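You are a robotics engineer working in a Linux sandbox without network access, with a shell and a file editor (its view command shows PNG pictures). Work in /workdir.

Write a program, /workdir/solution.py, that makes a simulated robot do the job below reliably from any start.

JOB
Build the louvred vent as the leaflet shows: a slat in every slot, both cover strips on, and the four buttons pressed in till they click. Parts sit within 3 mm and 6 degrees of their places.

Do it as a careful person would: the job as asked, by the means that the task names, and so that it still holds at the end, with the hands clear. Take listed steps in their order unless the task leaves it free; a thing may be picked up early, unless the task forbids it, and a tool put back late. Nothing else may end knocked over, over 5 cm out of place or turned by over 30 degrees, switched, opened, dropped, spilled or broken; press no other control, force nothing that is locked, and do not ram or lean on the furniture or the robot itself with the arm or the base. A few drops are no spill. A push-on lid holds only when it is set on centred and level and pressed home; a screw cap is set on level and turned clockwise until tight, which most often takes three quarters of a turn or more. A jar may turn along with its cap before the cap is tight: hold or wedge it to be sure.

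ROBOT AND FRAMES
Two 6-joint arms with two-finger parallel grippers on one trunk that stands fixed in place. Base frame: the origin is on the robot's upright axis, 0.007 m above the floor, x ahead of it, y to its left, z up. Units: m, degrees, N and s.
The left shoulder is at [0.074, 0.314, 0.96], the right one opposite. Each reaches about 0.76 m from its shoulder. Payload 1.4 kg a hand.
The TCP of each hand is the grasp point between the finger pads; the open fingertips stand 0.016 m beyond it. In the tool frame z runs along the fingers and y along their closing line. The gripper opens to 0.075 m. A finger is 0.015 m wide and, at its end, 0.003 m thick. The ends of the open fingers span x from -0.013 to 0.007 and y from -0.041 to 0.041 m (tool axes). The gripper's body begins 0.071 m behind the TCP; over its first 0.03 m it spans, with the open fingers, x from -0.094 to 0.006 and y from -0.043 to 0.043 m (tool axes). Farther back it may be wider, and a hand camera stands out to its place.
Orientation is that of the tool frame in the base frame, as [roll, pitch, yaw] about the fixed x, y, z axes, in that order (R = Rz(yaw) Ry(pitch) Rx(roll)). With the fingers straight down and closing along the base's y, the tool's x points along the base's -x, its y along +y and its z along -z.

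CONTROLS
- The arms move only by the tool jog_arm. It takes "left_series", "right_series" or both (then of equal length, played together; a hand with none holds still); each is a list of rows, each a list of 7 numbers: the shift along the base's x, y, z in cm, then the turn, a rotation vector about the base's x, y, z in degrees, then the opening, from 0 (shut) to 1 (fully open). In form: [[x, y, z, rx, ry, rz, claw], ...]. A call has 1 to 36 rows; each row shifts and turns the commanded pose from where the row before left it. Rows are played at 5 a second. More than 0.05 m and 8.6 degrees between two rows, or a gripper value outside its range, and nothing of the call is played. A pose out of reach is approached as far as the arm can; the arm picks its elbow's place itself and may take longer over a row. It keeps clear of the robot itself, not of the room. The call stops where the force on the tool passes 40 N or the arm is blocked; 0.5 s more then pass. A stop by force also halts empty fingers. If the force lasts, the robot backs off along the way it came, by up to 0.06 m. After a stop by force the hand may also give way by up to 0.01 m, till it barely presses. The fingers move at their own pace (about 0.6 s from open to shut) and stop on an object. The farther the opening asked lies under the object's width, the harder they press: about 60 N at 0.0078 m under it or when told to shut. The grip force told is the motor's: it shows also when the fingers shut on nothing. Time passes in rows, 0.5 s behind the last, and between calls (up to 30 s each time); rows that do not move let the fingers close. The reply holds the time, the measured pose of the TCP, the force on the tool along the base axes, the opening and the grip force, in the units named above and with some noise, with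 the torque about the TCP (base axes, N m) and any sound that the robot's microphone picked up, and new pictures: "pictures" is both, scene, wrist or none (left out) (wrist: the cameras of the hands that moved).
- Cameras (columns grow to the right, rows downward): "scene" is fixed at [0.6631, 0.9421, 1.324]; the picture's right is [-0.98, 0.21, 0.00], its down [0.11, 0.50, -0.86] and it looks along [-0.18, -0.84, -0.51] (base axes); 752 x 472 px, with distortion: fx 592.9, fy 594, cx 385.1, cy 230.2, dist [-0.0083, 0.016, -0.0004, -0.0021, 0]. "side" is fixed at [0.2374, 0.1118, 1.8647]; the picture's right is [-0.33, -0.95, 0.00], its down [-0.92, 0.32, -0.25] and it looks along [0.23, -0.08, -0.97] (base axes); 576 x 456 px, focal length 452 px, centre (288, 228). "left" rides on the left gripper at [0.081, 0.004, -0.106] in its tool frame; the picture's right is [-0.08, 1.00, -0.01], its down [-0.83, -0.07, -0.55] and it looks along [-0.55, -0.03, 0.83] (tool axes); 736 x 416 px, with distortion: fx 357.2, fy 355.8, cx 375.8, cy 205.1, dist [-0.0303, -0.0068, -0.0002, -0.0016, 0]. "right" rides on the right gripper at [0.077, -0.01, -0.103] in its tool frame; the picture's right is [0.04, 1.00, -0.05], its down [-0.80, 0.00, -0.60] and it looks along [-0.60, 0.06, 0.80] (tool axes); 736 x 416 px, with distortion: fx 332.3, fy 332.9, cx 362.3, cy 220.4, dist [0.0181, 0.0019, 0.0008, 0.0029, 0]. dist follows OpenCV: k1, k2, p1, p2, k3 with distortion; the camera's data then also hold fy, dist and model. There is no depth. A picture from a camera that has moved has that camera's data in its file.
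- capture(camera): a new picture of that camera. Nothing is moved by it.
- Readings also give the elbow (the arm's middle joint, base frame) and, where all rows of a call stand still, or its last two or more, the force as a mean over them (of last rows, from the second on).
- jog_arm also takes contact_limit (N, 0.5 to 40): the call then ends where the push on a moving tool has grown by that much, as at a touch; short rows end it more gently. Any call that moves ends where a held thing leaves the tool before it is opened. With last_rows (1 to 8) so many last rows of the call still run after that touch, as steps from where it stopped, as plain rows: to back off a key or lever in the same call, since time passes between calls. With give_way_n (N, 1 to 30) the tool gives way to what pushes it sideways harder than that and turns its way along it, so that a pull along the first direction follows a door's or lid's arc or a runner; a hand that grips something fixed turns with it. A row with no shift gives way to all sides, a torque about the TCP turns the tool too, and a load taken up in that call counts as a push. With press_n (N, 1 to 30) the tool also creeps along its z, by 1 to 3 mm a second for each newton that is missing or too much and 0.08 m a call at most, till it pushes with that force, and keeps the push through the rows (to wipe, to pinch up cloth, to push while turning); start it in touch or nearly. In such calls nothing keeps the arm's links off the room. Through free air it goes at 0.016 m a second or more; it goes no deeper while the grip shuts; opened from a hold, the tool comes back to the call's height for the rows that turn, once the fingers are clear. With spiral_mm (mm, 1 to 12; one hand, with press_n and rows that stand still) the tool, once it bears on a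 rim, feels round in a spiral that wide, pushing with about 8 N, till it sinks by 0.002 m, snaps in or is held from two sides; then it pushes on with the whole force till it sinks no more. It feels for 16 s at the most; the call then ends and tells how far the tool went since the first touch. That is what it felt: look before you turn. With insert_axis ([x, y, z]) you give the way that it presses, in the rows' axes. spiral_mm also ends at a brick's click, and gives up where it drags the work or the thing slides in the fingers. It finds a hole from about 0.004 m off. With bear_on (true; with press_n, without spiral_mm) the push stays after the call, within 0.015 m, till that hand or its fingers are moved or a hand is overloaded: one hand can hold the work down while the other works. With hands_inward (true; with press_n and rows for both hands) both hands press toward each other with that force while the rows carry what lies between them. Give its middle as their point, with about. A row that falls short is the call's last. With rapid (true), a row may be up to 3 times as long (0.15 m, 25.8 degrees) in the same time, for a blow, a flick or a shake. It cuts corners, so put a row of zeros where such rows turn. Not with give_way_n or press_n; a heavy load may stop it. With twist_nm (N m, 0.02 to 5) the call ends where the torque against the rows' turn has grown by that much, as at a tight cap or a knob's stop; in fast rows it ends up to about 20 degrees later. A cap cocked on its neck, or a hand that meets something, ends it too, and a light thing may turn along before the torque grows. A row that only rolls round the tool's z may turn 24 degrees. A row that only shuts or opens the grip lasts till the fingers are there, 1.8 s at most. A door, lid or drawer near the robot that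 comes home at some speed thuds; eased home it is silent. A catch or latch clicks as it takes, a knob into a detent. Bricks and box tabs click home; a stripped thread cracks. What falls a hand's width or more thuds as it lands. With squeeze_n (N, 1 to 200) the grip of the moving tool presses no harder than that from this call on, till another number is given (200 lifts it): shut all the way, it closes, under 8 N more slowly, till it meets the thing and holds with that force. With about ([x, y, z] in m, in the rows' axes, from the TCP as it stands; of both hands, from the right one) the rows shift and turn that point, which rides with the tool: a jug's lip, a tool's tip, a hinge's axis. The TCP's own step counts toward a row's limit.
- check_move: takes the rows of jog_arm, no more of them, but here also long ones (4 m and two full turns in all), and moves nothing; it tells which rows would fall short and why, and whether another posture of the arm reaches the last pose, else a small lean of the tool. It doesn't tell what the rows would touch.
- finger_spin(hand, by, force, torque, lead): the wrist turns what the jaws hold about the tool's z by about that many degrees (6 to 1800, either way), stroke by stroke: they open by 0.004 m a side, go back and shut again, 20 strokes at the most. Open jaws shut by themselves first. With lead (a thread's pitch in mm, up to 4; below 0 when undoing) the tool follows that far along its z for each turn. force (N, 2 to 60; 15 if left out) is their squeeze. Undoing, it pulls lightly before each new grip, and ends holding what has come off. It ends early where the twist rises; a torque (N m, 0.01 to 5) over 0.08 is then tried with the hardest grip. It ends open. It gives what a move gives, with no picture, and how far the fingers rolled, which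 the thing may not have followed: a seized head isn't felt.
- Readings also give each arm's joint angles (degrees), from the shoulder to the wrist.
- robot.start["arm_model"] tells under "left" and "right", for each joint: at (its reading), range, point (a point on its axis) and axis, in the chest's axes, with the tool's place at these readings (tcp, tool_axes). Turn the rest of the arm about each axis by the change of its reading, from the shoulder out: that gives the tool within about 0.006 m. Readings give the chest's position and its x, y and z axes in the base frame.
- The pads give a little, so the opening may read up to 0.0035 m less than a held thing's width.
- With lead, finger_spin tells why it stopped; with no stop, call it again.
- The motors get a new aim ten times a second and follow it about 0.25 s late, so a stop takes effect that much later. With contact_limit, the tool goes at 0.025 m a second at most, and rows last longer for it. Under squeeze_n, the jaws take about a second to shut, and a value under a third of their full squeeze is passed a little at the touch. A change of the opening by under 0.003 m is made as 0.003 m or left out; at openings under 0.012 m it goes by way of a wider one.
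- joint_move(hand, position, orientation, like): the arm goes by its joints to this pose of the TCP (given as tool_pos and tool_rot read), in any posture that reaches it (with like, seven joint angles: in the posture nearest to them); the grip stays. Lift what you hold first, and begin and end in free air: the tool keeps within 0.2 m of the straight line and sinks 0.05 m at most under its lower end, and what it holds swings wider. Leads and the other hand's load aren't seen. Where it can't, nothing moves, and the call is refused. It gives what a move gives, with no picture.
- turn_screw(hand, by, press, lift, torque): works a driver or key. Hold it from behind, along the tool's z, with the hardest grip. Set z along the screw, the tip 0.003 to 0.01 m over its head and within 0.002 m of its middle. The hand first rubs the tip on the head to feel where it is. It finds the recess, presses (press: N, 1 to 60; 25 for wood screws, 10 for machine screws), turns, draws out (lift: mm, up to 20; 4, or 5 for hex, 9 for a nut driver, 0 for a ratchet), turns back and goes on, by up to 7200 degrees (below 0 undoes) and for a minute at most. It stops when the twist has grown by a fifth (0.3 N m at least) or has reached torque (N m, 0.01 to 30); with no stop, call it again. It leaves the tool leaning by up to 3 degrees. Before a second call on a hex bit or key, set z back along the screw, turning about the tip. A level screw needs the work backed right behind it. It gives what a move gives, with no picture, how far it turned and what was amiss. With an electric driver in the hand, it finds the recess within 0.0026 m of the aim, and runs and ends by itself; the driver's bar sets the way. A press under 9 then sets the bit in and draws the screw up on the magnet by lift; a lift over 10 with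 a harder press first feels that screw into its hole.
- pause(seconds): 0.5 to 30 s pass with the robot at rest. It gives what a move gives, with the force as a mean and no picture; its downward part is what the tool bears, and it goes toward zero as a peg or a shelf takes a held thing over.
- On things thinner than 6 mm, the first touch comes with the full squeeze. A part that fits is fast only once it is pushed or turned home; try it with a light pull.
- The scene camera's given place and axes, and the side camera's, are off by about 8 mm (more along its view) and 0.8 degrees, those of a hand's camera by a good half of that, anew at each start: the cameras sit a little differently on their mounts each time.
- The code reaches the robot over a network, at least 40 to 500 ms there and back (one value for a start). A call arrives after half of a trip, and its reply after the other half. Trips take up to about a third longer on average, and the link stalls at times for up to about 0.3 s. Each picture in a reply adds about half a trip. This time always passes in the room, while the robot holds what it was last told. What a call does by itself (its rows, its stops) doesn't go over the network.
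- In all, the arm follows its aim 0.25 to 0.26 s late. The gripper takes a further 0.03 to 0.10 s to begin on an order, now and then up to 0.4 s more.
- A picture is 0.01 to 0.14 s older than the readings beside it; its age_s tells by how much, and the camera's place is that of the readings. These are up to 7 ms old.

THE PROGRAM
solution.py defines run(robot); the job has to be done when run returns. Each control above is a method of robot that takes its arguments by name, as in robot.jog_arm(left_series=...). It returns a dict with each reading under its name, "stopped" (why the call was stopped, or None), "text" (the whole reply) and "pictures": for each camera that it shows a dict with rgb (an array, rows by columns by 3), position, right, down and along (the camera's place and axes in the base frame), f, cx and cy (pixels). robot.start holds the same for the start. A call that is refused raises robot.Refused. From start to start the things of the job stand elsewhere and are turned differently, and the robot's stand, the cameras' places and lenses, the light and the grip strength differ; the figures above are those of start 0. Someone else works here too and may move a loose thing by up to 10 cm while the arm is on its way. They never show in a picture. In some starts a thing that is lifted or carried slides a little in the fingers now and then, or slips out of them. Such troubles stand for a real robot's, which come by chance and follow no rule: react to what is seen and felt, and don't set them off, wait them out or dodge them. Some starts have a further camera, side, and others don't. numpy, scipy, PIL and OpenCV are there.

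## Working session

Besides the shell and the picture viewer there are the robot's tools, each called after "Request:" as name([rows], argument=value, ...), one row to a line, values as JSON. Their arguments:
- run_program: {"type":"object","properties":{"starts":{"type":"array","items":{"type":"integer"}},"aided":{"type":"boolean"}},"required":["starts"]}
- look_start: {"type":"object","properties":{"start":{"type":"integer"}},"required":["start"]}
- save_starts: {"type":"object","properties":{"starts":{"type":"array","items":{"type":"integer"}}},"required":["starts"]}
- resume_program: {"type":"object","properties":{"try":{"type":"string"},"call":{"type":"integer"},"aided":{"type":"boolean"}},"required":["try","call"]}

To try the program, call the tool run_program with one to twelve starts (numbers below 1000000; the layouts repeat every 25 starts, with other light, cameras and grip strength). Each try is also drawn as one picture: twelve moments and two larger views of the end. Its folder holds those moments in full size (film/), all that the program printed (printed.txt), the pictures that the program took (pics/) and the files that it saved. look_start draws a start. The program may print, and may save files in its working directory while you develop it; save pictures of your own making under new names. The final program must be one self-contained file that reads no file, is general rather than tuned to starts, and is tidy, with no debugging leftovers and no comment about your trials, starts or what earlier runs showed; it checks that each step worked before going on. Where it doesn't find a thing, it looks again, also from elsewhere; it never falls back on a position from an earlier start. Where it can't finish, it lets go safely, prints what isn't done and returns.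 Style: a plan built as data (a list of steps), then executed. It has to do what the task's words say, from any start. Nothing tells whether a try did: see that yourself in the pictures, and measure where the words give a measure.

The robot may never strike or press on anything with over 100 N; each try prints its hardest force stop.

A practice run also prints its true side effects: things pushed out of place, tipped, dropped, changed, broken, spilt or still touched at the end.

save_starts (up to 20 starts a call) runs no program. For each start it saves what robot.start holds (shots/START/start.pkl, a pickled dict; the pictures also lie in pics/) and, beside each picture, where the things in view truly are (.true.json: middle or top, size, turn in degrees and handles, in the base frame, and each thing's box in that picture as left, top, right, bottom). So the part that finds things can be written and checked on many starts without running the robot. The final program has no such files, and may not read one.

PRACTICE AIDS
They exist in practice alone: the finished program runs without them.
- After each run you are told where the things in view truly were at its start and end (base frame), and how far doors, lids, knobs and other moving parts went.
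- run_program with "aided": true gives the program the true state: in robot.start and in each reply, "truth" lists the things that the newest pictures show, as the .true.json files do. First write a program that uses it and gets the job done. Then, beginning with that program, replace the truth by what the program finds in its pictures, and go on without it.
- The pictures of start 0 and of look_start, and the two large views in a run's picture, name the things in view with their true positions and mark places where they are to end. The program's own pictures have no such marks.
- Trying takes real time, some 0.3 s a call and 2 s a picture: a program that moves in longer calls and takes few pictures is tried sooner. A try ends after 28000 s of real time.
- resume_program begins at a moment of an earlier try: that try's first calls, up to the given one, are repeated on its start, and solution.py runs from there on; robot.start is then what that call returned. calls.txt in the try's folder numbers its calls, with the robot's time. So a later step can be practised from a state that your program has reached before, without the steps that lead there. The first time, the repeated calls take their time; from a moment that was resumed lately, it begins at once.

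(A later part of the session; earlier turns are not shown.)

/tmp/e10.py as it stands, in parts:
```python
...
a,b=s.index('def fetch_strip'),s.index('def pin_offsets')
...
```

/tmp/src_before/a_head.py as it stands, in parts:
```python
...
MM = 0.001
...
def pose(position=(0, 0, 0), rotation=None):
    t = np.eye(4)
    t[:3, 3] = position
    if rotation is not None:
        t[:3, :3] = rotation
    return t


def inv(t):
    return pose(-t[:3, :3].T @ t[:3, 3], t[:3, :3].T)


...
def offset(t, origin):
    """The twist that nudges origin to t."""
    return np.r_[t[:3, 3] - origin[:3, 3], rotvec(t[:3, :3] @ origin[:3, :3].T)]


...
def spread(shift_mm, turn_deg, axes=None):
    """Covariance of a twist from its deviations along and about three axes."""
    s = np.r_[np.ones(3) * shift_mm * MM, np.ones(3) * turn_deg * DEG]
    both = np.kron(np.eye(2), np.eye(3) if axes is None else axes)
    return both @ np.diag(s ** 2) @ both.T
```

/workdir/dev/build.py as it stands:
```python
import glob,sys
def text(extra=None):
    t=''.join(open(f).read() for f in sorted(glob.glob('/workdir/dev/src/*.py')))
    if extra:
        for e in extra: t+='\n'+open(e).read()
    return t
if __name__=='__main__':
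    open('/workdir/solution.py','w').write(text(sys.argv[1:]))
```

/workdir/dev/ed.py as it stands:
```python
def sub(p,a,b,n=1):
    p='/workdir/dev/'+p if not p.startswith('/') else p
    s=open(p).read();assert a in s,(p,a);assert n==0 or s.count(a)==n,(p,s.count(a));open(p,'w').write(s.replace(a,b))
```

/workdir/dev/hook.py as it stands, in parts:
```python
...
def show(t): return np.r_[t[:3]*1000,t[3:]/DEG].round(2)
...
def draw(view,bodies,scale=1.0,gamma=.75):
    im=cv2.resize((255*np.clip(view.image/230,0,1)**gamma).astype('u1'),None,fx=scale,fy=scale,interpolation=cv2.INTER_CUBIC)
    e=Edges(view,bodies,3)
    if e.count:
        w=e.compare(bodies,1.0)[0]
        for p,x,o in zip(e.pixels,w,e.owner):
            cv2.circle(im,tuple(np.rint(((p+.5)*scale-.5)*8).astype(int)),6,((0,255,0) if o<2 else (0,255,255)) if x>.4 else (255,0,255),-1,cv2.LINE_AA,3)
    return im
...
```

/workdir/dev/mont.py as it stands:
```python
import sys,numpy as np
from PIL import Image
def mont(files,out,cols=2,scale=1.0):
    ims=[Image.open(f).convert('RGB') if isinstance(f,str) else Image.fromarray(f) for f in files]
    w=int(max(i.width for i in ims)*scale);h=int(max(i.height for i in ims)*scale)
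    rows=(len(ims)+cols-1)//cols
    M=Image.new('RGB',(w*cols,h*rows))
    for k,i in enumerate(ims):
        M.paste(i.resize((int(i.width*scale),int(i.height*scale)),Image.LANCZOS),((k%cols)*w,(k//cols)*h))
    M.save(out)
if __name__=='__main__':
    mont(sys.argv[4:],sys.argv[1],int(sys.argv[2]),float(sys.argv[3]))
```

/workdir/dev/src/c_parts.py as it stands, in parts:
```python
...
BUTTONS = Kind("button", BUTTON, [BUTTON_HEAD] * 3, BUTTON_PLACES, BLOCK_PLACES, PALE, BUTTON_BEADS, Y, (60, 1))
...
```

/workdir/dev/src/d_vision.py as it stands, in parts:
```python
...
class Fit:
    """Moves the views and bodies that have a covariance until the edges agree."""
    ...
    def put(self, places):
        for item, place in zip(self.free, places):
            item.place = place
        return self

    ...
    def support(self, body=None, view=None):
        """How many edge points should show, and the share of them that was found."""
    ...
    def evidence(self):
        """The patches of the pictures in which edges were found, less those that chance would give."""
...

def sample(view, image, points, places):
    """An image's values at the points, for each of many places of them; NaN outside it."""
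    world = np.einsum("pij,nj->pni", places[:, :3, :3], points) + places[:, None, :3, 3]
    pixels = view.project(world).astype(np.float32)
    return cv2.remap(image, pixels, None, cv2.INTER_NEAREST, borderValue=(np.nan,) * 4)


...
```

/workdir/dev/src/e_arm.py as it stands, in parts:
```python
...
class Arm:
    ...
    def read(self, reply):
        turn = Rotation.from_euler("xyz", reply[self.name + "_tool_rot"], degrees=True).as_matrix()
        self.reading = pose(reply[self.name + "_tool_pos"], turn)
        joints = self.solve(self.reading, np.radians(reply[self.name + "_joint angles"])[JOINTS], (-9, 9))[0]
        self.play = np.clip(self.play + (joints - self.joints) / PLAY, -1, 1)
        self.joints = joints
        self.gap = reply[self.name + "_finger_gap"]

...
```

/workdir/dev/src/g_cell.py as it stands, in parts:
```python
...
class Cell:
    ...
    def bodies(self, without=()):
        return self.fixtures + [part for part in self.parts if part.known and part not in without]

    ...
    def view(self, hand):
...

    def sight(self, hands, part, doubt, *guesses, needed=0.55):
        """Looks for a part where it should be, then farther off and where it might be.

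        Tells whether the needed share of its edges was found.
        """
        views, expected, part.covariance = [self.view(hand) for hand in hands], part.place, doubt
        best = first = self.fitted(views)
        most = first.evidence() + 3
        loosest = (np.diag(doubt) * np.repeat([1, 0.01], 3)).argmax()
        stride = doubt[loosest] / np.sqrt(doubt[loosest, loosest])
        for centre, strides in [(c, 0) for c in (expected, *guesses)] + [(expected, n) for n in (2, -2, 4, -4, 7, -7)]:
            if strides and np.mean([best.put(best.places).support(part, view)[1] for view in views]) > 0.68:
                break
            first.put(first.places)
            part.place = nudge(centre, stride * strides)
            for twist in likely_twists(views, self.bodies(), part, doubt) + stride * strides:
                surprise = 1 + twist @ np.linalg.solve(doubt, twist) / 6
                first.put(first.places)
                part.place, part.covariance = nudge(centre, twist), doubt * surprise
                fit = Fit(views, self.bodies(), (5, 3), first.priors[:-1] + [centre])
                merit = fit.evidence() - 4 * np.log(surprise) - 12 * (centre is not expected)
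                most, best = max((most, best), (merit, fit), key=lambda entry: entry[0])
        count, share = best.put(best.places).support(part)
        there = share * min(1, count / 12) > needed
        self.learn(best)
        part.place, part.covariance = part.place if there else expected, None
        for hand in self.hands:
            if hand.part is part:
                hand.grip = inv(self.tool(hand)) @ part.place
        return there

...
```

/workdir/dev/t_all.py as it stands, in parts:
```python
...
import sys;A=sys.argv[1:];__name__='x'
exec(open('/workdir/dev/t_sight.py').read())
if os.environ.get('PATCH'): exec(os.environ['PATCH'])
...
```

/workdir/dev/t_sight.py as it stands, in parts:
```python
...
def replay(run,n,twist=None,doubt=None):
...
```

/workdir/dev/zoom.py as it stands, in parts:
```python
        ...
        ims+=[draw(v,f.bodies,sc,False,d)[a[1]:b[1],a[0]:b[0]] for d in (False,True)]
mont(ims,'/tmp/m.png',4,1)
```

```bash
cd /workdir && for s in 16 1 8 10; do echo == $s; awk '/MOVED/{print; n=2; next} /^\[[0-9]+ [0-9]+s\]  look/{l=$4} n>0 && /moved \[/{print "     look", l, $0; n--} /TROUBLE/{print}' runs/032_start$s/dev.txt | grep -v button | sed 's/  */ /g; s/ sd .*//' | cut -c1-150; done
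```

```text
== 16
[67 147s] MOVED belief slat [ 0. 214. 27.] [34.37 0. 0. 0. 0. 0. ]
 look 21 [69 153s] slat [(93, 0.74)] moved [-0.12 -0.1 -0.19 0.01 0.24 0.01]
 look 22 [78 171s] slat [(76, 0.75), (125, 0.64)] moved [-0.17 0.75 -0.56 -0.17 0.16 -0.27]
[93 213s] TROUBLE Setback('the slat did not enter its slot')
[107 236s] MOVED belief slat [ 0. 246. 27.] [49.17 0. 0. 0. 0. 0. ]
 look 28 [109 242s] slat [(93, 0.68)] moved [ 0.29 -0.34 0.24 0.06 -0.21 -0.25]
 look 29 [117 260s] slat [(75, 0.76), (122, 0.59)] moved [-0.99 0.7 -0.04 -0.06 -0.08 -0.38]
[133 310s] TROUBLE Setback('the slat did not enter its slot')
[142 335s] TROUBLE Setback('the slat did not enter its slot')
[152 359s] TROUBLE Setback('the slat did not enter its slot')
[193 481s] MOVED belief slat [ 0. 278. 27.] [-11.02 0. 0. 0. 0. 0. ]
 look 44 [195 486s] slat [(94, 0.82)] moved [-0.1 -0.08 -0.69 0.01 -0.02 0. ]
 look 45 [203 503s] slat [(84, 0.66), (130, 0.71)] moved [ 9.2 0.57 -0.39 -0.02 -0. -0.16]
[225 548s] MOVED belief slat [ 0. 310. 27.] [-26.05 0. 0. 0. 0. 0. ]
 look 49 [227 554s] slat [(94, 0.81)] moved [-0.03 0.05 -0.79 -0.01 -0.24 -0.03]
 look 50 [237 574s] slat [(68, 0.83), (144, 0.75)] moved [26.71 0.4 -0.91 -0.14 -0.1 -0.45]
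[256 618s] MOVED belief slat [ 0. 342. 27.] [-43.63 0. 0. 0. 0. 0. ]
 look 54 [258 624s] slat [(95, 0.72)] moved [ 0.04 -0.1 -0.58 0.02 -0.24 0.17]
 look 55 [266 640s] slat [(77, 0.37), (120, 0.63)] moved [-1.3 -0.16 -1.42 0.16 0.35 -0.79]
[289 719s] TROUBLE Setback('the slat did not enter its slot')
[354 866s] MOVED belief strip [ -9. -191. 13.] [-35.72 -7.24 0. 0. 0. 0. ]
 look 70 [356 872s] strip [(153, 0.51)] moved [-0.01 -0.19 -0.06 0.55 -0.02 -0.02]
 look 71 [365 898s] strip [(338, 0.62), (131, 0.31)] moved [-0.62 4.38 0.94 -0.27 -0.33 0.19]
[388 945s] MOVED belief strip [ -23. -261. 13.] [-50.9 -3.87 0. 0. 0. 0. ]
 look 76 [390 952s] strip [(177, 0.67)] moved [ 0.27 -1.63 -1.47 -1.16 0.05 0.1 ]
 look 77 [399 978s] strip [(173, 0.58), (155, 0.47)] moved [-0.12 -1.82 1.2 0.97 -0.19 0.11]
[429 1082s] TROUBLE Setback('the strip did not go over its pins')
[465 1199s] TROUBLE Setback('the strip did not go over its pins')
[501 1316s] TROUBLE Setback('the strip did not go over its pins')
== 1
[38 80s] MOVED belief slat [ 0. 182. 27.] [-11.83 0. 0. 0. 0. 0. ]
 look 16 [41 95s] slat [(138, 0.8)] moved [ 0.65 0.01 -0.37 0.5 0.35 -0.13]
 look 17 [49 114s] slat [(108, 0.72), (110, 0.78)] moved [ 9.7 -0.19 -1.18 0.74 0.47 0.16]
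[104 231s] MOVED belief slat [ 0. 246. 27.] [33.12 0. 0. 0. 0. 0. ]
 look 26 [106 238s] slat [(161, 0.74)] moved [-0.01 -0.93 -0.57 -1.9 -0.04 0.07]
 look 27 [114 255s] slat [(123, 0.66), (101, 0.61)] moved [-7.48 -0.38 -0.58 1.12 0.68 -0.16]
[164 373s] MOVED belief slat [ 0. 310. 27.] [-33.82 0. 0. 0. 0. 0. ]
 look 36 [166 379s] slat [(165, 0.63)] moved [ 0.22 -0.71 -0.33 -1.68 0.1 -0.35]
 look 37 [174 398s] slat [(70, 0.77), (117, 0.75)] moved [32.85 -0.17 -0.6 0.82 0.48 -0.03]
[259 588s] MOVED belief strip [ -2. -202. 13.] [-44.8 -2.99 0. 0. 0. 0. ]
 look 51 [261 595s] strip [(157, 0.64)] moved [ 0.2 -1.26 -0.85 -0.8 0.01 0.09]
 look 55 [280 660s] strip [(136, 0.69)] moved [ 0.24 -0.38 0.24 0.12 -0.04 -0.1 ]
[299 698s] MOVED belief strip [ -11. -292. 13.] [57.93 -4.62 0. 0. 0. 0. ]
 look 59 [301 704s] strip [(161, 0.61)] moved [-0.02 1.51 0.5 0.4 -0.05 0.04]
 look 60 [310 730s] strip [(175, 0.51), (128, 0.54)] moved [-0.16 3.19 2.94 0.06 0.08 0.2 ]
[325 782s] TROUBLE Setback('the strip in the right hand was not made out')
[338 827s] TROUBLE Setback('the strip in the right hand was not made out')
[350 862s] TROUBLE Setback('the strip in the right hand was not made out')
== 8
[70 158s] TROUBLE Setback('the slat is not home')
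[168 388s] MOVED belief slat [ 0. 310. 27.] [-28.8 0. 0. 0. 0. 0. ]
 look 38 [170 394s] slat [(128, 0.81)] moved [-0. -0.15 -0.04 -0.28 0.02 -0.12]
 look 39 [179 412s] slat [(75, 0.75), (127, 0.77)] moved [27.99 -0.55 -1.11 0.44 0.06 -0.29]
[204 465s] MOVED belief slat [ 0. 342. 27.] [-32.12 0. 0. 0. 0. 0. ]
 look 43 [206 471s] slat [(92, 0.78)] moved [-0.08 -0.13 -0.54 0.03 0.1 -0.12]
 look 44 [214 487s] slat [(100, 0.53), (110, 0.73)] moved [-0.71 -0.68 -1.77 0.63 0.5 -0.74]
[269 631s] MOVED belief strip [ -20. -209. 13.] [71.89 15.93 0. 0. 0. 0. ]
 look 55 [271 638s] strip [(126, 0.53)] moved [ 0.03 -1.23 -0.57 -0.49 -0.02 0.11]
 look 56 [281 665s] strip [(223, 0.42), (134, 0.5)] moved [ 0.42 -3.15 0.65 0.35 -0.08 -0.38]
[281 665s] TROUBLE Setback('the strip in the right hand was not made out')
[286 685s] TROUBLE Setback('the strip in the right hand was not made out')
[291 703s] TROUBLE Setback('the strip in the right hand was not made out')
[302 742s] MOVED belief strip [ -5. -285. 13.] [19.98 3.69 0. 0. 0. 0. ]
 look 62 [304 752s] strip [(126, 0.64)] moved [ 0.06 -1.15 -1.11 -1.46 0.02 0.14]
 look 63 [314 776s] strip [(220, 0.72), (115, 0.81)] moved [ -0.67 -18.6 1.11 1.59 0.03 0.2 ]
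== 10
[38 88s] MOVED belief slat [ 0. 182. 27.] [22.45 0. 0. 0. 0. 0. ]
 look 16 [40 101s] slat [(111, 0.77)] moved [-0.1 -0.17 0.62 -0.01 0.1 0.02]
 look 17 [52 129s] slat [(133, 0.75), (118, 0.64)] moved [-1.11 0.97 1.39 -1.01 0.61 -0.19]
[170 413s] MOVED belief slat [ 0. 310. 27.] [19.29 0. 0. 0. 0. 0. ]
 look 36 [172 423s] slat [(162, 0.75)] moved [-0.42 -0.3 0.04 -0.61 0.15 0.07]
 look 37 [179 440s] slat [(130, 0.76), (124, 0.59)] moved [-0.85 1.06 1.79 -0.84 0.54 0.12]
[199 489s] MOVED belief slat [ 0. 342. 27.] [-44.82 0. 0. 0. 0. 0. ]
 look 41 [201 496s] slat [(162, 0.59)] moved [-0.14 -0.2 -0.07 -0.39 -0.09 -0.26]
 look 42 [209 514s] slat [(115, 0.41), (120, 0.66)] moved [-0.3 -0.19 -0.57 0.22 0.62 -0.52]
[219 543s] TROUBLE Setback('the slat in the right hand was not made out')
[223 553s] TROUBLE Setback('the slat in the right hand was not made out')
[227 562s] TROUBLE Setback('the slat in the right hand was not made out')
[270 711s] MOVED belief slat [ 0. 374. 27.] [43.49 0. 0. 0. 0. 0. ]
 look 54 [272 718s] slat [(163, 0.69)] moved [-0.19 0.05 1.17 -0.01 -0.1 -0.07]
 look 55 [280 736s] slat [(133, 0.75), (121, 0.62)] moved [-3.41 1.21 2.77 -0.89 0.61 0.06]
[296 783s] TROUBLE Setback('the slat did not enter its slot')
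[311 811s] MOVED belief strip [ -7. -195. 13.] [ 95.91 -13.77 0. 0. 0. 0. ]
 look 61 [313 819s] strip [(144, 0.54)] moved [ 0. -0.04 -0.09 -0.05 0. 0.07]
 look 62 [323 847s] strip [(168, 0.42), (127, 0.52)] moved [-1.08 0.32 -1.07 -0.67 0.36 -0.01]
[323 847s] TROUBLE Setback('the strip in the right hand was not made out')
[328 869s] TROUBLE Setback('the strip in the right hand was not made out')
[333 890s] TROUBLE Setback('the strip in the right hand was not made out')
[344 930s] MOVED belief strip [ 3. -270. 13.] [-95.75 5.66 0. 0. 0. 0. ]
 look 68 [346 945s] strip [(134, 0.49)] moved [ 0.31 1.37 0.61 -0.37 -0.05 0.05]
 look 69 [354 968s] strip [(213, 0.58), (122, 0.29)] moved [-0.33 0.98 -0.94 0.49 -0.11 -0.27]
[354 968s] TROUBLE Setback('the strip in the right hand was not made out')
[359 988s] TROUBLE Setback('the strip in the right hand was not made out')
[364 1008s] TROUBLE Setback('the strip in the right hand was not made out')
```

```bash
cd /workdir && sed -n 166,265p dev/src/d_vision.py; sed -n 1,25p dev/src/g_cell.py; sed -n 265,311p dev/src/g_cell.py
```

```text
    def search(self, material, depth, normal):
        """Scores every offset across each edge by how well its step of colour fits."""
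        wanted, scatter = self.view.palette.steps(material, depth, normal)
        steps = np.arange(-self.reach - 3, self.reach + 4)
        line = self.pixels[:, None] + steps[:, None] * self.across[:, None]
        along = 1.3 * self.across[:, None, ::-1] * [1, -1]
        profile = sum(self.view.colours(line + along * t) for t in (-1, 0, 1)) / 3
        slope = np.linalg.norm(profile[:, 2:] - profile[:, :-2], axis=2)[:, 1:-1]
        before, here, after = slope[:, :-2], slope[:, 1:-1], slope[:, 2:]
        one, other = (profile[:, :-6] + profile[:, 1:-5]) / 2, (profile[:, 6:] + profile[:, 5:-1]) / 2
        misfit = (self.view.palette.change(material, [one, other]) - wanted[:, None]) / scatter[:, None]
        contrast = here / (0.05 * (one + other).mean(axis=2) + 4)
        score = np.exp(-0.5 * np.sum(misfit ** 2, axis=2)) * contrast ** 2 / (1 + contrast ** 2)
        score *= (here >= before) & (here > after) & self.view.inside(line[:, 3:-3], 1)
        fine = 0.5 * (before - after) / np.minimum(before - 2 * here + after, -1e-6)
        best = np.argsort(-score, axis=1)[:, :5]
        self.profile = score
        self.scores = np.take_along_axis(score, best, axis=1)
        self.offsets = np.take_along_axis(steps[3:-3] + np.clip(fine, -0.5, 0.5), best, axis=1)

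    def compare(self, bodies, sigma):
        """Weights, pixel errors, and the pixel motion for a shift of each edge point."""
        view = self.view
        points = np.empty_like(self.local)
        for index, body in enumerate(bodies):
            mine = self.owner == index
            points[mine] = carry(body.place, self.local[mine])
        moved = np.sum((view.project(points) - self.pixels) * self.across, axis=1)
        errors = self.offsets - moved[:, None]
        belief = self.scores * np.exp(-0.5 * (errors / sigma) ** 2)
        total = belief.sum(axis=1)
        error = np.sum(belief * errors, axis=1) / (total + 1e-9)
        local = (points - view.place[:3, 3]) @ view.place[:3, :3]
        side = self.across * view.focal / local[:, 2:]
        motion = np.c_[side, -np.sum(side * local[:, :2], axis=1) / local[:, 2]] @ view.place[:3, :3].T
        return total / (total + 0.12), error, points, motion


class Fit:
    """Moves the views and bodies that have a covariance until the edges agree."""

    def __init__(self, views, bodies, reaches=(10, 5, 3), priors=None):
        self.views, self.bodies = views, bodies
        self.free = [v for v in views + bodies if v.covariance is not None]
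        self.priors = priors or [v.place for v in self.free]
        for reach in reaches:
            self.edges = [e for e in (Edges(view, bodies, reach) for view in views) if e.count]
            for sigma in np.geomspace(reach * 0.5, max(0.7, reach * 0.15), 7):
                self.step(sigma)
        self.places = [item.place for item in self.free]

    def put(self, places):
        for item, place in zip(self.free, places):
            item.place = place
        return self

    def step(self, sigma):
        size = 6 * len(self.free)
        normal, pull = np.zeros((size, size)), np.zeros(size)
        for edges in self.edges:
            weight, error, points, motion = edges.compare(self.bodies, sigma)
            rows = np.zeros((edges.count, size))
            for i, item in enumerate(self.free):
                sign = -1.0 if item is edges.view else (
                    (edges.owner == self.bodies.index(item))[:, None] if item in self.bodies else 0.0)
                rows[:, 6 * i:6 * i + 6] = sign * np.c_[motion, np.cross(points - item.place[:3, 3], motion)]
            weight = weight / (1.5 + 0.4 * sigma) ** 2
            normal += rows.T @ (rows * weight[:, None])
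            pull += rows.T @ (weight * error)
        for i, (item, prior) in enumerate(zip(self.free, self.priors)):
            part = slice(6 * i, 6 * i + 6)
            firmness = np.linalg.inv(item.covariance)
            normal[part, part] += firmness
            pull[part] += firmness @ offset(prior, item.place)
        self.covariance = np.linalg.inv(normal)
        for item, twist in zip(self.free, (self.covariance @ pull).reshape(-1, 6)):
            item.place = nudge(item.place, twist)

    def uncertainty(self, item):
        i = 6 * self.free.index(item)
        return self.covariance[i:i + 6, i:i + 6]

    def support(self, body=None, view=None):
        """How many edge points should show, and the share of them that was found."""
        found = [np.zeros(0)]
        for edges in self.edges:
            if view in (None, edges.view):
                weight = edges.compare(self.bodies, 1.0)[0]
                found.append(weight if body is None else weight[edges.owner == self.bodies.index(body)])
        found = np.concatenate(found)
        return len(found), found.sum() / max(1, len(found))

    def evidence(self):
        """The patches of the pictures in which edges were found, less those that chance would give."""
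        total = 0.0
        for edges in self.edges:
            _, patch, count = np.unique(edges.pixels // 6 @ [1, 1000], return_inverse=True, return_counts=True)
            total += np.sum((edges.compare(self.bodies, 1.0)[0] - CHANCE_SHARE) / count[patch])
        return total



# ---------------------------------------------------------------- the work cell

SLIDE = spread(np.array([2.5, 0.9, 2.5]), np.array([0.8, 3.5, 0.8]))


class Setback(Exception):
    """A step did not work out; it may be tried again."""


class Part(Body):
    """A loose part. Its place may be unknown; its goal is where it is being taken, its seat where it was fitted."""

    def __init__(self, kind, place, known=True):
        super().__init__(kind.shape, place)
        self.kind, self.known = kind, known
        self.goal, self.seat, self.clicked, self.passed_over = None, None, False, 0

    def pass_over(self):
        """Leaves the part for later, and has it looked at anew."""
        self.known, self.passed_over = False, self.passed_over + 1
        raise Setback(f"no hand can take a {self.kind.name} as it lies")


    def set_gap(self, hand, gap):
        hand.claw = min(1.0, gap / FULL_GAP)
        self.send(hand, hand.still(2))

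    def grip(self, hand, part):
        """Shuts the fingers on a part and checks that it is between them."""
        grip, opened = inv(self.tool(hand)) @ part.place, hand.gap
        width = part.kind.size[np.abs(grip[1, :3]).argmax()]
        self.set_gap(hand, 0.0)
        if not width - 0.0045 < hand.gap < width + 0.002:
            self.set_gap(hand, opened)
            raise Setback(f"the {hand.name} hand missed a {part.kind.name}")
        hand.part, hand.width, hand.grip = part, width, between_pads(inv(self.tool(hand)) @ part.place)
        hand.failures = 0

    def release(self, hand, spare):
        hand.part = None
        self.set_gap(hand, hand.width + spare)

    # ------------------------------------------------------------ seeing

    def view(self, hand):
        picture = self.robot.capture(camera=hand.name)["pictures"][hand.name]
        place, covariance = self.calibration.expect(hand)
        screens = [Body(body.shape, inv(place) @ body.place)
                   for each in self.hands for body in gripper(self.tool(each), each.gap)]
        view = View(picture, hand.palette, place, covariance, screens)
        view.hand = hand
        return view

    def fitted(self, views):
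        unsure = max(np.trace(view.covariance[:3, :3]) for view in views) > (2.5 * MM) ** 2
        return best_fit(views, self.bodies(), *(((28, 10, 6, 3), 6) if unsure else ((12, 6, 3), 1)), plenty=0.6)

    def learn(self, fit):
        """Improves the calibration and the palettes from the views that match the fixtures well."""
        for view in fit.views:
            counts, shares = np.array([fit.support(body, view) for body in self.fixtures]).T
            if counts.sum() > 250 and counts @ shares > 0.45 * counts.sum():
                self.calibration.add(view.hand, view.place, fit.uncertainty(view))
                view.palette.learn(view, [body for body in self.bodies() if fit.support(body, view)[1] > 0.2])

    def look(self, hand):
        view = self.view(hand)
        self.learn(self.fitted([view]))
        return view
```

```bash
cd /workdir && cat dev/t_sight.py; grep -n "def cell_at" -A22 dev/lib.py; head -12 dev/lib.py; for s in 30 31 32 33 34 35 36 37 38 39 40 41; do grep -h "recognise strip" runs/029_start$s/dev.txt | head -2 | sed 's/.*True//' | tr '\n' ' '; echo; done
```

```text
# replay sights offline: python3 dev/t_sight.py run [n...]
exec(open('/workdir/dev/lib.py').read())
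def replay(run,n,twist=None,doubt=None):
    cell,_,doubts=cell_at(run,'o/%03d'%n)
    if not doubts: return
    d=pickle.load(open(f'/workdir/runs/{run}/o/%03d.pkl'%n,'rb'));pics={v['hand']:dict(v['picture'],rgb=cv2.imdecode(v['picture']['rgb'],1)) for v in d['views']}
    cell.robot.capture=lambda camera:dict(pictures={camera:pics[camera]})
    (part,dd),=doubts.items();h=[h for h in cell.hands if h.part is part]
    if h: t=cell.tool(h[0]);part.place=t@between_pads(h[0].grip);lv=swing(part.place[:3,3]-carry(t,Z*.008),t[:3,:3]);dd=lv@SLIDE@lv.T
    if twist is not None: part.place=twist(cell,part,h)
    b=part.place;box={}
    cell.learn=lambda fit:box.update(fit=fit,place=part.place,sup=[(fit.support(part,v)[0],round(float(fit.support(part,v)[1]),2)) for v in fit.views])
    t=time.time();ok=cell.sight([getattr(cell,x) for x in pics],part,dd if doubt is None else doubt,*d['guesses']);del cell.learn
    return dict(cell=cell,part=part,ok=ok,held=bool(h),before=b,t=time.time()-t,guesses=d['guesses'],**box)
if __name__=='__main__':
    run=sys.argv[1]
    for n in [int(x) for x in sys.argv[2:]] or [int(f[-7:-4]) for f in sorted(glob.glob(f'/workdir/runs/{run}/o/*.pkl'))]:
        r=replay(run,n)
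        if r: print(n,r['part'].kind.name,'held' if r['held'] else 'seat' if r['guesses'] else 'pick',r['ok'],r['sup'],show(offset(inv(r['before'])@r['place'],np.eye(4))).round(1),'%.1fs'%r['t'])
39:def cell_at(run,name):
40-    """cell restored from a checkpoint ('cp8') or a look ('o/013'); returns cell, views, doubts"""
41-    if run not in _cells: _cells[run]=Cell(FakeRobot(pickle.load(open(f'/workdir/runs/{run}/start.pkl','rb'))))
42-    cell=_cells[run];d=pickle.load(open(f'/workdir/runs/{run}/{name}.pkl','rb'))
43-    s=d.get('state',d)
44-    if 'casts' not in s['hands'][0]['palette'] and run not in _casts:
45-        _casts[run]=None;c={'left':[],'right':[]}
46-        for n in range(1,13):
47-            _,v,_=cell_at(run,'o/%03d'%n);p=Palette();p.learn(v[0],cell.bodies());c[v[0].hand.name]+=p.casts
48-        _casts[run]=c
49-    restore(cell,s);views=[]
50-    for h in cell.hands:
51-        if _casts.get(run): h.palette.casts=list(_casts[run][h.name]);h.palette.doubt[NOTHING]=ND
52-    for v in d.get('views',[]):
53-        if v['picture']['rgb'].ndim<3: v['picture']['rgb']=cv2.imdecode(v['picture']['rgb'],1)
54-        cell.robot.capture=lambda camera:dict(pictures={camera:v['picture']})
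55-        views.append(cell.view(getattr(cell,v['hand'])))
56-    return cell,views,{cell.parts[i]:c for i,c in d.get('doubts',{}).items()}
57-def records(path):
58-    f=open(path,'rb');out=[]
59-    while True:
60-        try: out.append(pickle.load(f))
61-        except EOFError: return out
import sys,pickle,glob,json,time,os
sys.path.insert(0,'/workdir/dev')
import build
open('/tmp/sol_%d.py'%os.getpid(),'w').write(build.text())
exec(compile(build.text(),'/tmp/sol_%d.py'%os.getpid(),'exec'))
from mont import mont
from PIL import Image
np.set_printoptions(suppress=True,linewidth=200,precision=2)
def tool_of(r,h): return pose(r[h+'_tool_pos'],Rotation.from_euler('xyz',r[h+'_tool_rot'],degrees=True).as_matrix())
def show(t): return np.r_[t[:3]*1000,t[3:]/DEG].round(2)
def draw(view,bodies,scale=1.5,screens=True,dots=True,gamma=.75):
    im=cv2.resize((255*np.clip(view.image/230,0,1)**gamma).astype('u1'),None,fx=scale,fy=scale,interpolation=cv2.INTER_CUBIC)
 [   0. -277.   13.] [-1.  1. 97.]  [ -23. -208.   13.] [ -0.   0. 103.] 
 [  -7. -283.   13.] [ -0.  -0. -92.]  [  -9. -195.   13.] [-1.  0. 97.] 
 [  -6. -287.   13.] [ -0.  -0. -85.]  [   4. -202.   13.] [  0.   0. -81.] 
 [ -21. -209.   13.] [  0.  -0. 102.]  [  -5. -285.   13.] [ -0.   0. 100.] 
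 [ -30. -212.   13.] [ 0. -1. 89.]  [  -9. -287.   13.] [  0.  -0. -77.] 
 [   4. -270.   13.] [ 0. -0. 87.]  [  -7. -195.   13.] [-1.  1. 82.] 
 [ -28. -206.   13.] [  0.   0. -93.]  [ -19. -259.   13.] [ -0.  -0. -91.] 
 [ -17. -264.   13.] [-0. -0. 91.]  [ -22. -202.   13.] [ -0.  -0. -91.] 
 [   6. -193.   13.] [  0.  -0. 102.]  [ -14. -278.   13.] [ 0. -0. 92.] 
 [  -2. -190.   13.] [ 0. -0. 77.]  [ -19. -283.   13.] [ -0.  -0. -81.] 
 [ -16. -292.   13.] [  1.   1. -86.]  [ -29. -198.   13.] [  0.  -0. 101.] 
 [  -9. -191.   13.] [ -1.   1. 101.]  [ -23. -262.   13.] [ -2.  -2. -86.] 
```

```bash
cd /workdir && cat > dev/t_slid.py <<'E'
# evidence vs lengthwise shift
src=open('/workdir/dev/t_sight.py').read().split("if __name__")[0];exec(src)
out=[]
for run in sys.argv[2:]:
  for f in sorted(glob.glob(f'/workdir/runs/{run}/o/*.pkl')):
    n=int(f[-7:-4]);d=pickle.load(open(f,'rb'))
    if not d['doubts'] or d['guesses'] or list(d['doubts'])[0] not in range(13): continue
    if len(d['views'])>1 and n%3: continue
    r=replay(run,n);p=r['part']
    if p.kind is BUTTONS: continue
    fit=r['fit'];ax=np.eye(3)[p.kind.size.argmax()];p.covariance=spread(.5,.3);E=[];t=time.time()
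    S=np.arange(-100,101,10)
    for s in S:
        fit.put(fit.places);p.place=r['place']@pose(ax*s*MM)
        E.append(Fit(fit.views,r['cell'].bodies(),(3,)).evidence())
    E=np.array(E)-E[10];out.append((run,n,p.kind.name,r['held'],E,time.time()-t))
pickle.dump(out,open(sys.argv[1],'wb'))
E
(python3 dev/t_slid.py /tmp/a.pkl 032_start16 032_start1 029_start30 029_start31 029_start32 029_start33 & python3 dev/t_slid.py /tmp/b.pkl 032_start8 032_start10 029_start35 029_start36 029_start37 029_start41; wait); python3 - <<'E'
import pickle,numpy as np
o=pickle.load(open('/tmp/a.pkl','rb'))+pickle.load(open('/tmp/b.pkl','rb'))
print(len(o),np.mean([x[5] for x in o if not x[3]]),np.mean([x[5] for x in o if x[3]]))
for run,n,k,h,E,t in o:
    if E.max()>1: print(run,n,k,'held' if h else 'pick',E.argmax()*10-100,round(E.max(),1))
E
```

```text
237 1.085390325319969 2.358561006914668
032_start16 21 slat pick -30 1.4
032_start16 28 slat pick -50 3.5
032_start16 30 slat held -40 53.6
032_start16 33 slat held -30 34.4
032_start16 49 slat pick 30 5.7
032_start16 54 slat pick 40 6.7
032_start16 57 slat held 20 10.8
032_start16 70 strip pick 40 9.0
032_start16 72 strip held 20 25.9
032_start16 76 strip pick 30 1.8
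032_start16 78 strip held 60 6.9
032_start16 81 strip held 60 20.5
032_start16 84 strip held 60 21.3
032_start16 87 strip held 60 75.5
032_start16 90 strip held 60 46.8
032_start16 93 strip held 60 17.0
032_start16 96 strip held 60 21.7
032_start16 99 strip held 60 22.9
032_start1 16 slat pick 10 3.7
032_start1 26 slat pick -30 2.2
032_start1 27 slat held -20 5.8
032_start1 36 slat pick 40 8.3
032_start1 51 strip pick 50 9.0
032_start1 59 strip pick -60 13.7
032_start1 60 strip held -60 41.9
032_start1 63 strip held -60 40.6
032_start1 66 strip held -60 39.2
032_start8 38 slat pick 30 6.6
032_start8 43 slat pick 30 4.6
032_start8 45 slat held 10 21.6
032_start8 55 strip pick -70 12.9
032_start8 57 strip held -70 59.0
032_start8 62 strip pick -20 4.1
032_start10 16 slat pick -20 2.0
032_start10 36 slat pick -30 3.2
032_start10 41 slat pick 40 11.9
032_start10 42 slat held 50 14.8
032_start10 45 slat held 40 30.5
032_start10 49 slat pick -70 2.7
032_start10 54 slat pick -40 4.0
032_start10 61 strip pick -100 15.1
032_start10 63 strip held -90 51.7
032_start10 68 strip pick 90 10.5
032_start10 69 strip held 100 102.4
```

```bash
cd /workdir && python3 - <<'E'
import pickle,numpy as np
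np.set_printoptions(linewidth=220,suppress=True)
o=pickle.load(open('/tmp/a.pkl','rb'))+pickle.load(open('/tmp/b.pkl','rb'))
for run,n,k,h,E,t in o:
    if E.max()>1 and (not h or E.max()<21): print(run[9:],n,k,'H' if h else 'P',' '.join('%3d'%round(e) for e in E))
for h in (0,1):
    m=[np.delete(E,10).max() for run,n,k,hh,E,t in o if run[:3]=='029' and hh==h]
    print(h,len(m),np.sort(m)[::-1][:12].round(1))
E
grep -n "look 49" -B6 -A8 runs/032_start10/dev.txt | cut -c1-150 | sed 's/  */ /g'
```

```text
16 21 slat P -13 -11  -7  -5  -4  -2   1   1   1   0   0  -1  -5 -10 -12 -17 -20 -19 -22 -23 -26
16 28 slat P -11  -6  -5  -3   0   3   1   1   0   0   0   0  -2  -6  -9 -11 -14 -18 -19 -20 -21
16 49 slat P -18 -15 -13 -10  -8  -6  -4  -3  -2   0   0   1   4   6  -4  -7 -10 -11 -16 -17 -20
16 54 slat P -19 -16 -14 -11  -9  -8  -6  -4  -3  -2   0   1   2   6   7   6   0  -2  -5  -7  -9
16 57 slat H -70 -64 -61 -59 -57 -56 -52 -43 -37  -9   0  -2  11   2  -6 -12 -15 -18 -21 -23 -20
16 70 strip P  -3  -3  -3   0  -5  -3  -2  -2  -1   0   0   1  -1  -2   9  -5  -6 -11 -12 -18 -14
16 76 strip P -15 -13 -11  -8  -8  -6  -6  -6  -3   0   0   0   0   2   1   1  -2  -7 -15 -16 -20
16 78 strip H -60 -55 -51 -45 -40 -32 -31 -24 -18 -14   0  -6  -7  -5  -3  -4   7   3  -4  -6  -9
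16 81 strip H -69 -63 -58 -53 -47 -41 -36 -27 -18 -14   0  -9  -8  -7  -6   2  21  16   6   1  -3
16 93 strip H -31 -30 -28 -21 -20 -20 -24 -22 -16 -13   0  -8  -9  -8  -8  -8  17   8  -5  -6 -12
1 16 slat P -28 -24 -22 -17 -14 -11  -9  -8  -5  -2   0   4  -6 -13 -17 -21 -27 -31 -34 -36 -36
1 26 slat P -14 -10  -8  -5  -3  -1   1   2   0   1   0  -3  -8 -13 -16 -21 -26 -28 -31 -33 -34
1 27 slat H -23 -16 -12 -11  -7  -3   0   4   6   5   0  -8 -10 -17 -25 -29 -39 -43 -51 -54 -54
1 36 slat P -20 -17 -14 -11 -10  -8  -7  -4  -2  -1   0   3   3   7   8   3  -2  -3  -6  -9 -13
1 51 strip P -12  -9  -7  -6  -4  -2  -1  -2  -1   0   0  -2   2   2   5   9   4  -2 -14 -19 -24
1 59 strip P  -6  -4  -1  -1  14   0  -1   0  -2  -2   0  -3  -3  -3  -6  -1 -13 -21 -23 -25 -29
8 38 slat P -19 -16 -13 -12  -9  -7  -5  -4  -2  -1   0   2   4   7  -1  -6  -9 -12 -14 -16 -19
8 43 slat P -19 -17 -14 -12 -10  -8  -7  -4  -2  -1   0   1   2   5   1  -5  -9 -10 -13 -17 -19
8 55 strip P  -3   1   3  13   4   4   4   3   2   3   0   0   2   1   2  -1  -7 -15 -18 -19 -15
8 62 strip P -11 -11  -7  -9  -9  -5  -5  -3   4   1   0  -3  -4  -4  -4  -6 -11 -15 -21 -23 -21
10 16 slat P -16 -12 -11  -7  -5  -3  -3   0   2   1   0  -3  -7 -13 -15 -19 -24 -25 -26 -28 -29
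10 36 slat P -10  -8  -7  -4  -4  -1   1   3   2   3   0  -3  -7 -13 -16 -20 -22 -25 -28 -32 -32
10 41 slat P -18 -15 -14 -11 -10  -8  -4  -3  -2   0   0   2   5   8  12  12   4   1   0  -2  -6
10 42 slat H -39 -36 -33 -27 -25 -22 -18 -14 -10  -3   0  -3   0   6  13  15  -2  -9 -15 -21 -21
10 49 slat P  -4  -2   0   3   2   2   1   2   2   1   0   1  -2  -4  -7 -10 -13 -16 -19 -21 -21
10 54 slat P -12  -8  -5  -1   1   3   4   3   2   1   0  -6 -11 -17 -20 -24 -27 -28 -30 -33 -34
10 61 strip P  15   4   7   5   4   4   3   1   1   0   0   3   3   0  -3  -8 -15 -18 -20 -23 -26
10 68 strip P -11 -11  -4  -8  -8  -7  -5  -5  -4  -4   0  -1  -3  -1  -4  -8  -9  -3   4  10   6
0 74 [ 0.5  0.3  0.1 -0.3 -0.5 -0.5 -0.7 -0.7 -0.9 -0.9 -0.9 -0.9]
1 65 [ -9.8 -10.3 -10.4 -11.1 -13.1 -13.2 -14.1 -14.2 -14.5 -14.6 -14.9 -15.2]
194-[230 583s] lead r put_down err [-0.8 -1.4 -0.4 -0.1 0.4 0. ] gap 6.1
195-[234 592s] look 46 right 1436 0.74 [ 0.17 -0.62 -0.57 0.12 -0.03 0.07]
196-[234 592s] TRUTH slat [-136. 45. 21.] yaw -1.0 tilt 180 off 137
197-[236 596s] look 47 right 1429 0.62 [-0.3 -0.33 -0.53 0. -0.01 0.03]
198-[238 604s] look 48 right 1537 0.76 [-0.15 -0.11 -0.15 0.07 0.06 -0.05]
199-[238 604s] recognise slat 3 views to 48 True [-141. 18. 25.] [ 10. -7. -89.]
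200:[241 632s] look 49 left 1159 0.77 [-0.24 -0.17 -0.3 -0.17 -0.05 0.03]
201-[241 632s] slat [(115, 0.53)] moved [ 0.12 1.3 -1.29 -0.34 -0.39 -0.19] sd [0.46 1.12 1.35]
202-[242 639s] lead l take err [-0.7 0.3 -2. 0.4 0.3 0.2] gap 23.9
203-[243 641s] lead l settle err [-0.5 0.6 -2.6 0.2 0.2 -0.2] gap 23.9
204-[244 642s] lead l settle err [ 0.5 0.5 -0.8 0.1 -0.1 0.2] gap 23.9
205-[245 643s] grip left None 6.1
206-[251 662s] look 50 left 983 0.75 [-0.09 -0.33 -0.01 -0.01 -0.08 0.07]
207-[251 662s] look 50 right 816 0.73 [-0.28 0.11 0.11 -0.02 -0.06 -0.01]
208-[251 662s] slat [(124, 0.73), (123, 0.67)] moved [-0.45 1.15 4.07 -0.85 2.11 0.07] sd [0.84 0.46 0.25]
```

```bash
cd /workdir/dev && cp -r src /tmp/src_030 && mkdir -p bak && cp -r src bak/src_030 && python3 - <<'E'
exec(open('ed.py').read())
sub('src/g_cell.py','''    def sight(self, hands, part, doubt, *guesses, needed=0.55):
        """Looks for a part where it should be, then farther off and where it might be.

        Tells whether the needed share of its edges was found.
        """
        views, expected, part.covariance = [self.view(hand) for hand in hands], part.place, doubt
''','''    def locate(self, views, part, doubt, guesses):
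        """The best fit of a part: where it should be, farther off, or where it might be."""
        expected, part.covariance = part.place, doubt
''')
sub('src/g_cell.py','''        count, share = best.put(best.places).support(part)
''','''        return best.put(best.places)

    def sight(self, hands, part, doubt, *guesses, needed=0.55):
        """Looks for a part; tells whether the needed share of its edges was found."""
        views, expected = [self.view(hand) for hand in hands], part.place
        best = self.locate(views, part, doubt, guesses)
        if part.kind is not BUTTONS and not guesses and slide_lengthwise(best, part):
            best = self.locate(views, part, doubt, guesses)
        count, share = best.support(part)
''')
sub('src/d_vision.py','''def sample(view, image, points, places):''','''def slide_lengthwise(fit, part):
    """Slides a part along its long edges to where its ends fit clearly better; tells whether it moved."""
    lengthwise, trials = np.eye(3)[part.kind.size.argmax()], []
    for distance in range(-100, 101, 10):
        fit.put(fit.places)
        place = part.place @ pose(lengthwise * distance * MM)
        part.place, part.covariance = place, spread(0.5, 0.3)
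        trials.append((Fit(fit.views, fit.bodies, (3,)).evidence() + 1.5 * (distance == 0), distance, place))
    fit.put(fit.places)
    _, distance, part.place = max(trials, key=lambda entry: entry[0])
    return distance != 0


def sample(view, image, points, places):''')
E
grep -n "def slide_lengthwise" -B8 src/d_vision.py
cat > t_slid2.py <<'E'
src=open('/workdir/dev/t_sight.py').read().split("if __name__")[0];exec(src)
_s=slide_lengthwise;F=[]
def slide_lengthwise(fit,part):
    s=fit.support(part)[1];r=_s(fit,part);F.append((r,s));return r
N=0
for run in sys.argv[1:]:
  for f in sorted(glob.glob(f'/workdir/runs/{run}/o/*.pkl')):
    n=int(f[-7:-4]);d=pickle.load(open(f,'rb'))
    if not d['doubts'] or d['guesses']: continue
    F.clear();r=replay(run,n);N+=len(F)
    if F and F[0][0]: print(run,n,r['part'].kind.name,'held' if r['held'] else 'pick',r['ok'],round(F[0][1],2),r['sup'],show(offset(inv(r['before'])@r['place'],np.eye(4))).round()[:3],flush=True)
print('n',N)
E
cd /workdir; (python3 dev/t_slid2.py 032_start1 032_start8 029_start30 029_start34 029_start38 > /tmp/a.txt & python3 dev/t_slid2.py 032_start10 027_start28 029_start39  > /tmp/b.txt; wait); cat /tmp/a.txt /tmp/b.txt
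```

```text
304-        best = trials[best_apart(trials @ gauge, scores, count, 3.0)]
305-        trials = trials[best_apart(trials @ gauge, scores, 15, 3.0, 8)]
306-        jitter = chance.multivariate_normal(np.zeros(6), np.linalg.inv(gauge @ gauge.T * 4 / blur ** 2 + np.eye(6)),
307-                                            (15, len(trials)))
308-        trials = np.r_[trials, (trials + jitter).reshape(-1, 6)]
309-    return best @ np.linalg.cholesky(doubt).T
310-
311-
312:def slide_lengthwise(fit, part):
Still running in the background as job /tmp/bash_jobs.1000/2cae2ea03ed6 (pid 8451).
```

```bash
cd /workdir; cat /tmp/a.txt /tmp/b.txt
```

```text
032_start1 16 slat pick True 0.8 [(149, 0.83)] [12. -0. -0.]
032_start1 26 slat pick True 0.74 [(97, 0.85)] [-30.  -1.  -1.]
032_start1 27 slat held True 0.64 [(104, 0.78), (82, 0.78)] [-32.  -0.  -0.]
032_start1 36 slat pick True 0.63 [(134, 0.81)] [37. -1. -3.]
032_start1 51 strip pick True 0.64 [(181, 0.85)] [ 0. 45. -0.]
032_start1 59 strip pick True 0.61 [(136, 0.87)] [ -0. -58.  -0.]
032_start1 60 strip held True 0.52 [(129, 0.81), (115, 0.74)] [  0. -57.   3.]
032_start1 61 strip held True 0.54 [(130, 0.8), (112, 0.74)] [  0. -61.   0.]
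032_start1 62 strip held True 0.54 [(126, 0.82), (118, 0.74)] [  0. -62.  -0.]
032_start1 63 strip held True 0.51 [(126, 0.78), (117, 0.69)] [  1. -61.   0.]
032_start1 64 strip held True 0.49 [(111, 0.82), (118, 0.7)] [  0. -62.  -0.]
032_start1 65 strip held True 0.51 [(91, 0.73), (115, 0.74)] [  1. -62.  -0.]
032_start1 66 strip held True 0.47 [(93, 0.77), (116, 0.67)] [  1. -61.  -0.]
032_start1 67 strip held True 0.52 [(80, 0.77), (117, 0.74)] [  0. -61.   0.]
032_start1 68 strip held True 0.48 [(83, 0.74), (118, 0.7)] [  1. -61.  -0.]
032_start8 38 slat pick True 0.81 [(150, 0.83)] [29. -0. -1.]
032_start8 43 slat pick True 0.78 [(149, 0.83)] [31. -0.  0.]
032_start8 44 slat held True 0.64 [(78, 0.81), (127, 0.78)] [32. -1. -2.]
032_start8 45 slat held True 0.58 [(144, 0.78), (73, 0.81)] [33. -1.  1.]
032_start8 55 strip pick True 0.53 [(114, 0.82)] [  0. -73.  -0.]
032_start8 56 strip held True 0.45 [(160, 0.75), (111, 0.81)] [ -0. -74.   0.]
032_start8 57 strip held True 0.44 [(192, 0.73), (111, 0.79)] [  0. -73.   1.]
032_start8 58 strip held True 0.44 [(160, 0.74), (114, 0.79)] [  0. -73.   1.]
032_start8 62 strip pick True 0.64 [(139, 0.82)] [  0. -20.   0.]
n 188
032_start10 16 slat pick True 0.77 [(101, 0.84)] [-20.  -0.   1.]
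032_start10 17 slat held True 0.7 [(129, 0.78), (113, 0.68)] [-12.   1.   2.]
032_start10 36 slat pick True 0.75 [(140, 0.82)] [-30.  -0.   0.]
032_start10 37 slat held True 0.68 [(90, 0.77), (127, 0.65)] [-9.  1.  1.]
032_start10 41 slat pick True 0.59 [(145, 0.81)] [42. -0.  1.]
032_start10 42 slat held True 0.54 [(68, 0.85), (152, 0.75)] [45. -0. -1.]
032_start10 43 slat held True 0.47 [(95, 0.79), (68, 0.77)] [46. -1.  0.]
032_start10 44 slat held True 0.45 [(110, 0.7), (68, 0.78)] [46. -1.  0.]
032_start10 45 slat held True 0.45 [(109, 0.7), (70, 0.75)] [45. -0.  1.]
032_start10 49 slat pick True 0.53 [(75, 0.68)] [-70.   2.  -3.]
032_start10 54 slat pick True 0.69 [(133, 0.81)] [-40.   0.   2.]
032_start10 56 slat held True 0.7 [(102, 0.8), (107, 0.85)] [-40.   0.  -2.]
032_start10 61 strip pick True 0.54 [(115, 0.86)] [  0. -98.   0.]
032_start10 62 strip held True 0.46 [(112, 0.81), (112, 0.77)] [ -1. -96.  -0.]
032_start10 63 strip held True 0.45 [(133, 0.8), (112, 0.77)] [ -1. -97.  -0.]
032_start10 64 strip held True 0.4 [(116, 0.79), (112, 0.77)] [ -1. -97.  -1.]
032_start10 68 strip pick True 0.49 [(149, 0.84)] [ 0. 95.  0.]
032_start10 69 strip held True 0.47 [(227, 0.82), (93, 0.74)] [-0. 96.  0.]
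032_start10 70 strip held True 0.47 [(241, 0.83), (92, 0.75)] [ 1. 95. -1.]
032_start10 71 strip held True 0.44 [(232, 0.79), (91, 0.74)] [ 1. 95. -1.]
027_start28 16 slat pick True 0.83 [(137, 0.81)] [10. -0. -2.]
027_start28 34 slat pick True 0.86 [(153, 0.81)] [20. -1. -2.]
n 129
```

```bash
cd /workdir; for n in 16 34; do grep "look $n " -B4 -A10 runs/027_start28/dev.txt | grep -v lead | cut -c1-150 | sed 's/  */ /g'; echo; done; cat > /tmp/t.py <<'E'
src=open('/workdir/dev/t_sight.py').read().split("if __name__")[0];exec(src)
ims=[]
for run,n in (('032_start10',49),('027_start28',34)):
    r=replay(run,n);f=r['fit'];f.put(f.places)
    ims.append(draw(f.views[0],f.bodies,1.0));r['part'].place=r['before'];ims.append(draw(f.views[0],f.bodies,1.0))
ims=[cv2.resize(i,(736,416)) for i in ims]
Image.fromarray(np.vstack([np.hstack(ims[:2]),np.hstack(ims[2:])])).save('/tmp/m.png')
E
python3 /tmp/t.py
```

```text
[38 76s] look 15 right 803 0.74 [-0.17 0.18 0.1 0.1 -0.07 -0.05]
[38 76s] recognise strip 3 views to 15 True [ -21. -254. 13.] [ 0. 0. -89.]
[38 76s] recognise strip 3 views to 15 True [ 7. -185. 13.] [ 0. 0. 88.]
[38 76s] STEP 2 slat 1 ck 3
[40 85s] look 16 left 1550 0.7 [ 0.36 -0.04 0.24 -0.01 0.01 0.01]
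[40 85s] slat [(129, 0.83)] moved [-0.13 -0.06 -0.98 0.53 0.18 -0.01] sd [1.6 0.13 1.35]
[42 90s] grip left None 6.0
[43 92s] CHAOS drop slat
[45 95s] TROUBLE Setback('a slat slipped out of the left hand')
[45 95s] STEP 2 slat 1 ck 4
[49 106s] look 17 left 1065 0.7 [ 0.24 -0.09 -0.1 -0.06 0.2 -0.09]
[49 106s] TRUTH slat [ -5. 182. 27.] yaw 94.0 tilt 0 off 32
[51 114s] look 18 left 1485 0.78 [ 0.05 0.01 0.37 -0.05 -0.02 -0.02]
[53 121s] look 19 left 942 0.68 [ 0.2 1.01 -0.16 0.1 0.07 0.09]

[129 289s] look 33 left 833 0.81 [-0.15 -0.14 -0.17 0.01 -0.03 0.02]
[129 289s] look 33 right 1506 0.78 [ 0.3 -0.37 -0.23 0.03 -0.09 -0.01]
[129 289s] slat [(44, 0.87), (123, 0.79)] moved [-0.04 -0.05 0.04 -0.24 0.09 0.04] sd [0.48 0.17 0.2 ]
[129 289s] STEP 4 slat 3 ck 7
[131 295s] look 34 left 1320 0.71 [-0.19 -0.11 0.59 -0.02 -0.06 -0.05]
[131 295s] slat [(94, 0.86)] moved [ 0.15 -0.16 -0.43 0.07 -0.15 0.13] sd [1.42 0.37 1.06]
[135 302s] grip left None 6.0
[136 304s] CHAOS drop slat
[138 307s] TROUBLE Setback('a slat slipped out of the left hand')
[138 307s] STEP 4 slat 3 ck 8
[142 315s] look 35 left 1408 0.73 [-0.04 0.23 0.27 -0.01 -0.03 0.02]
[142 315s] TRUTH slat [ -3. 246. 27.] yaw 95.0 tilt 0 off 32
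```

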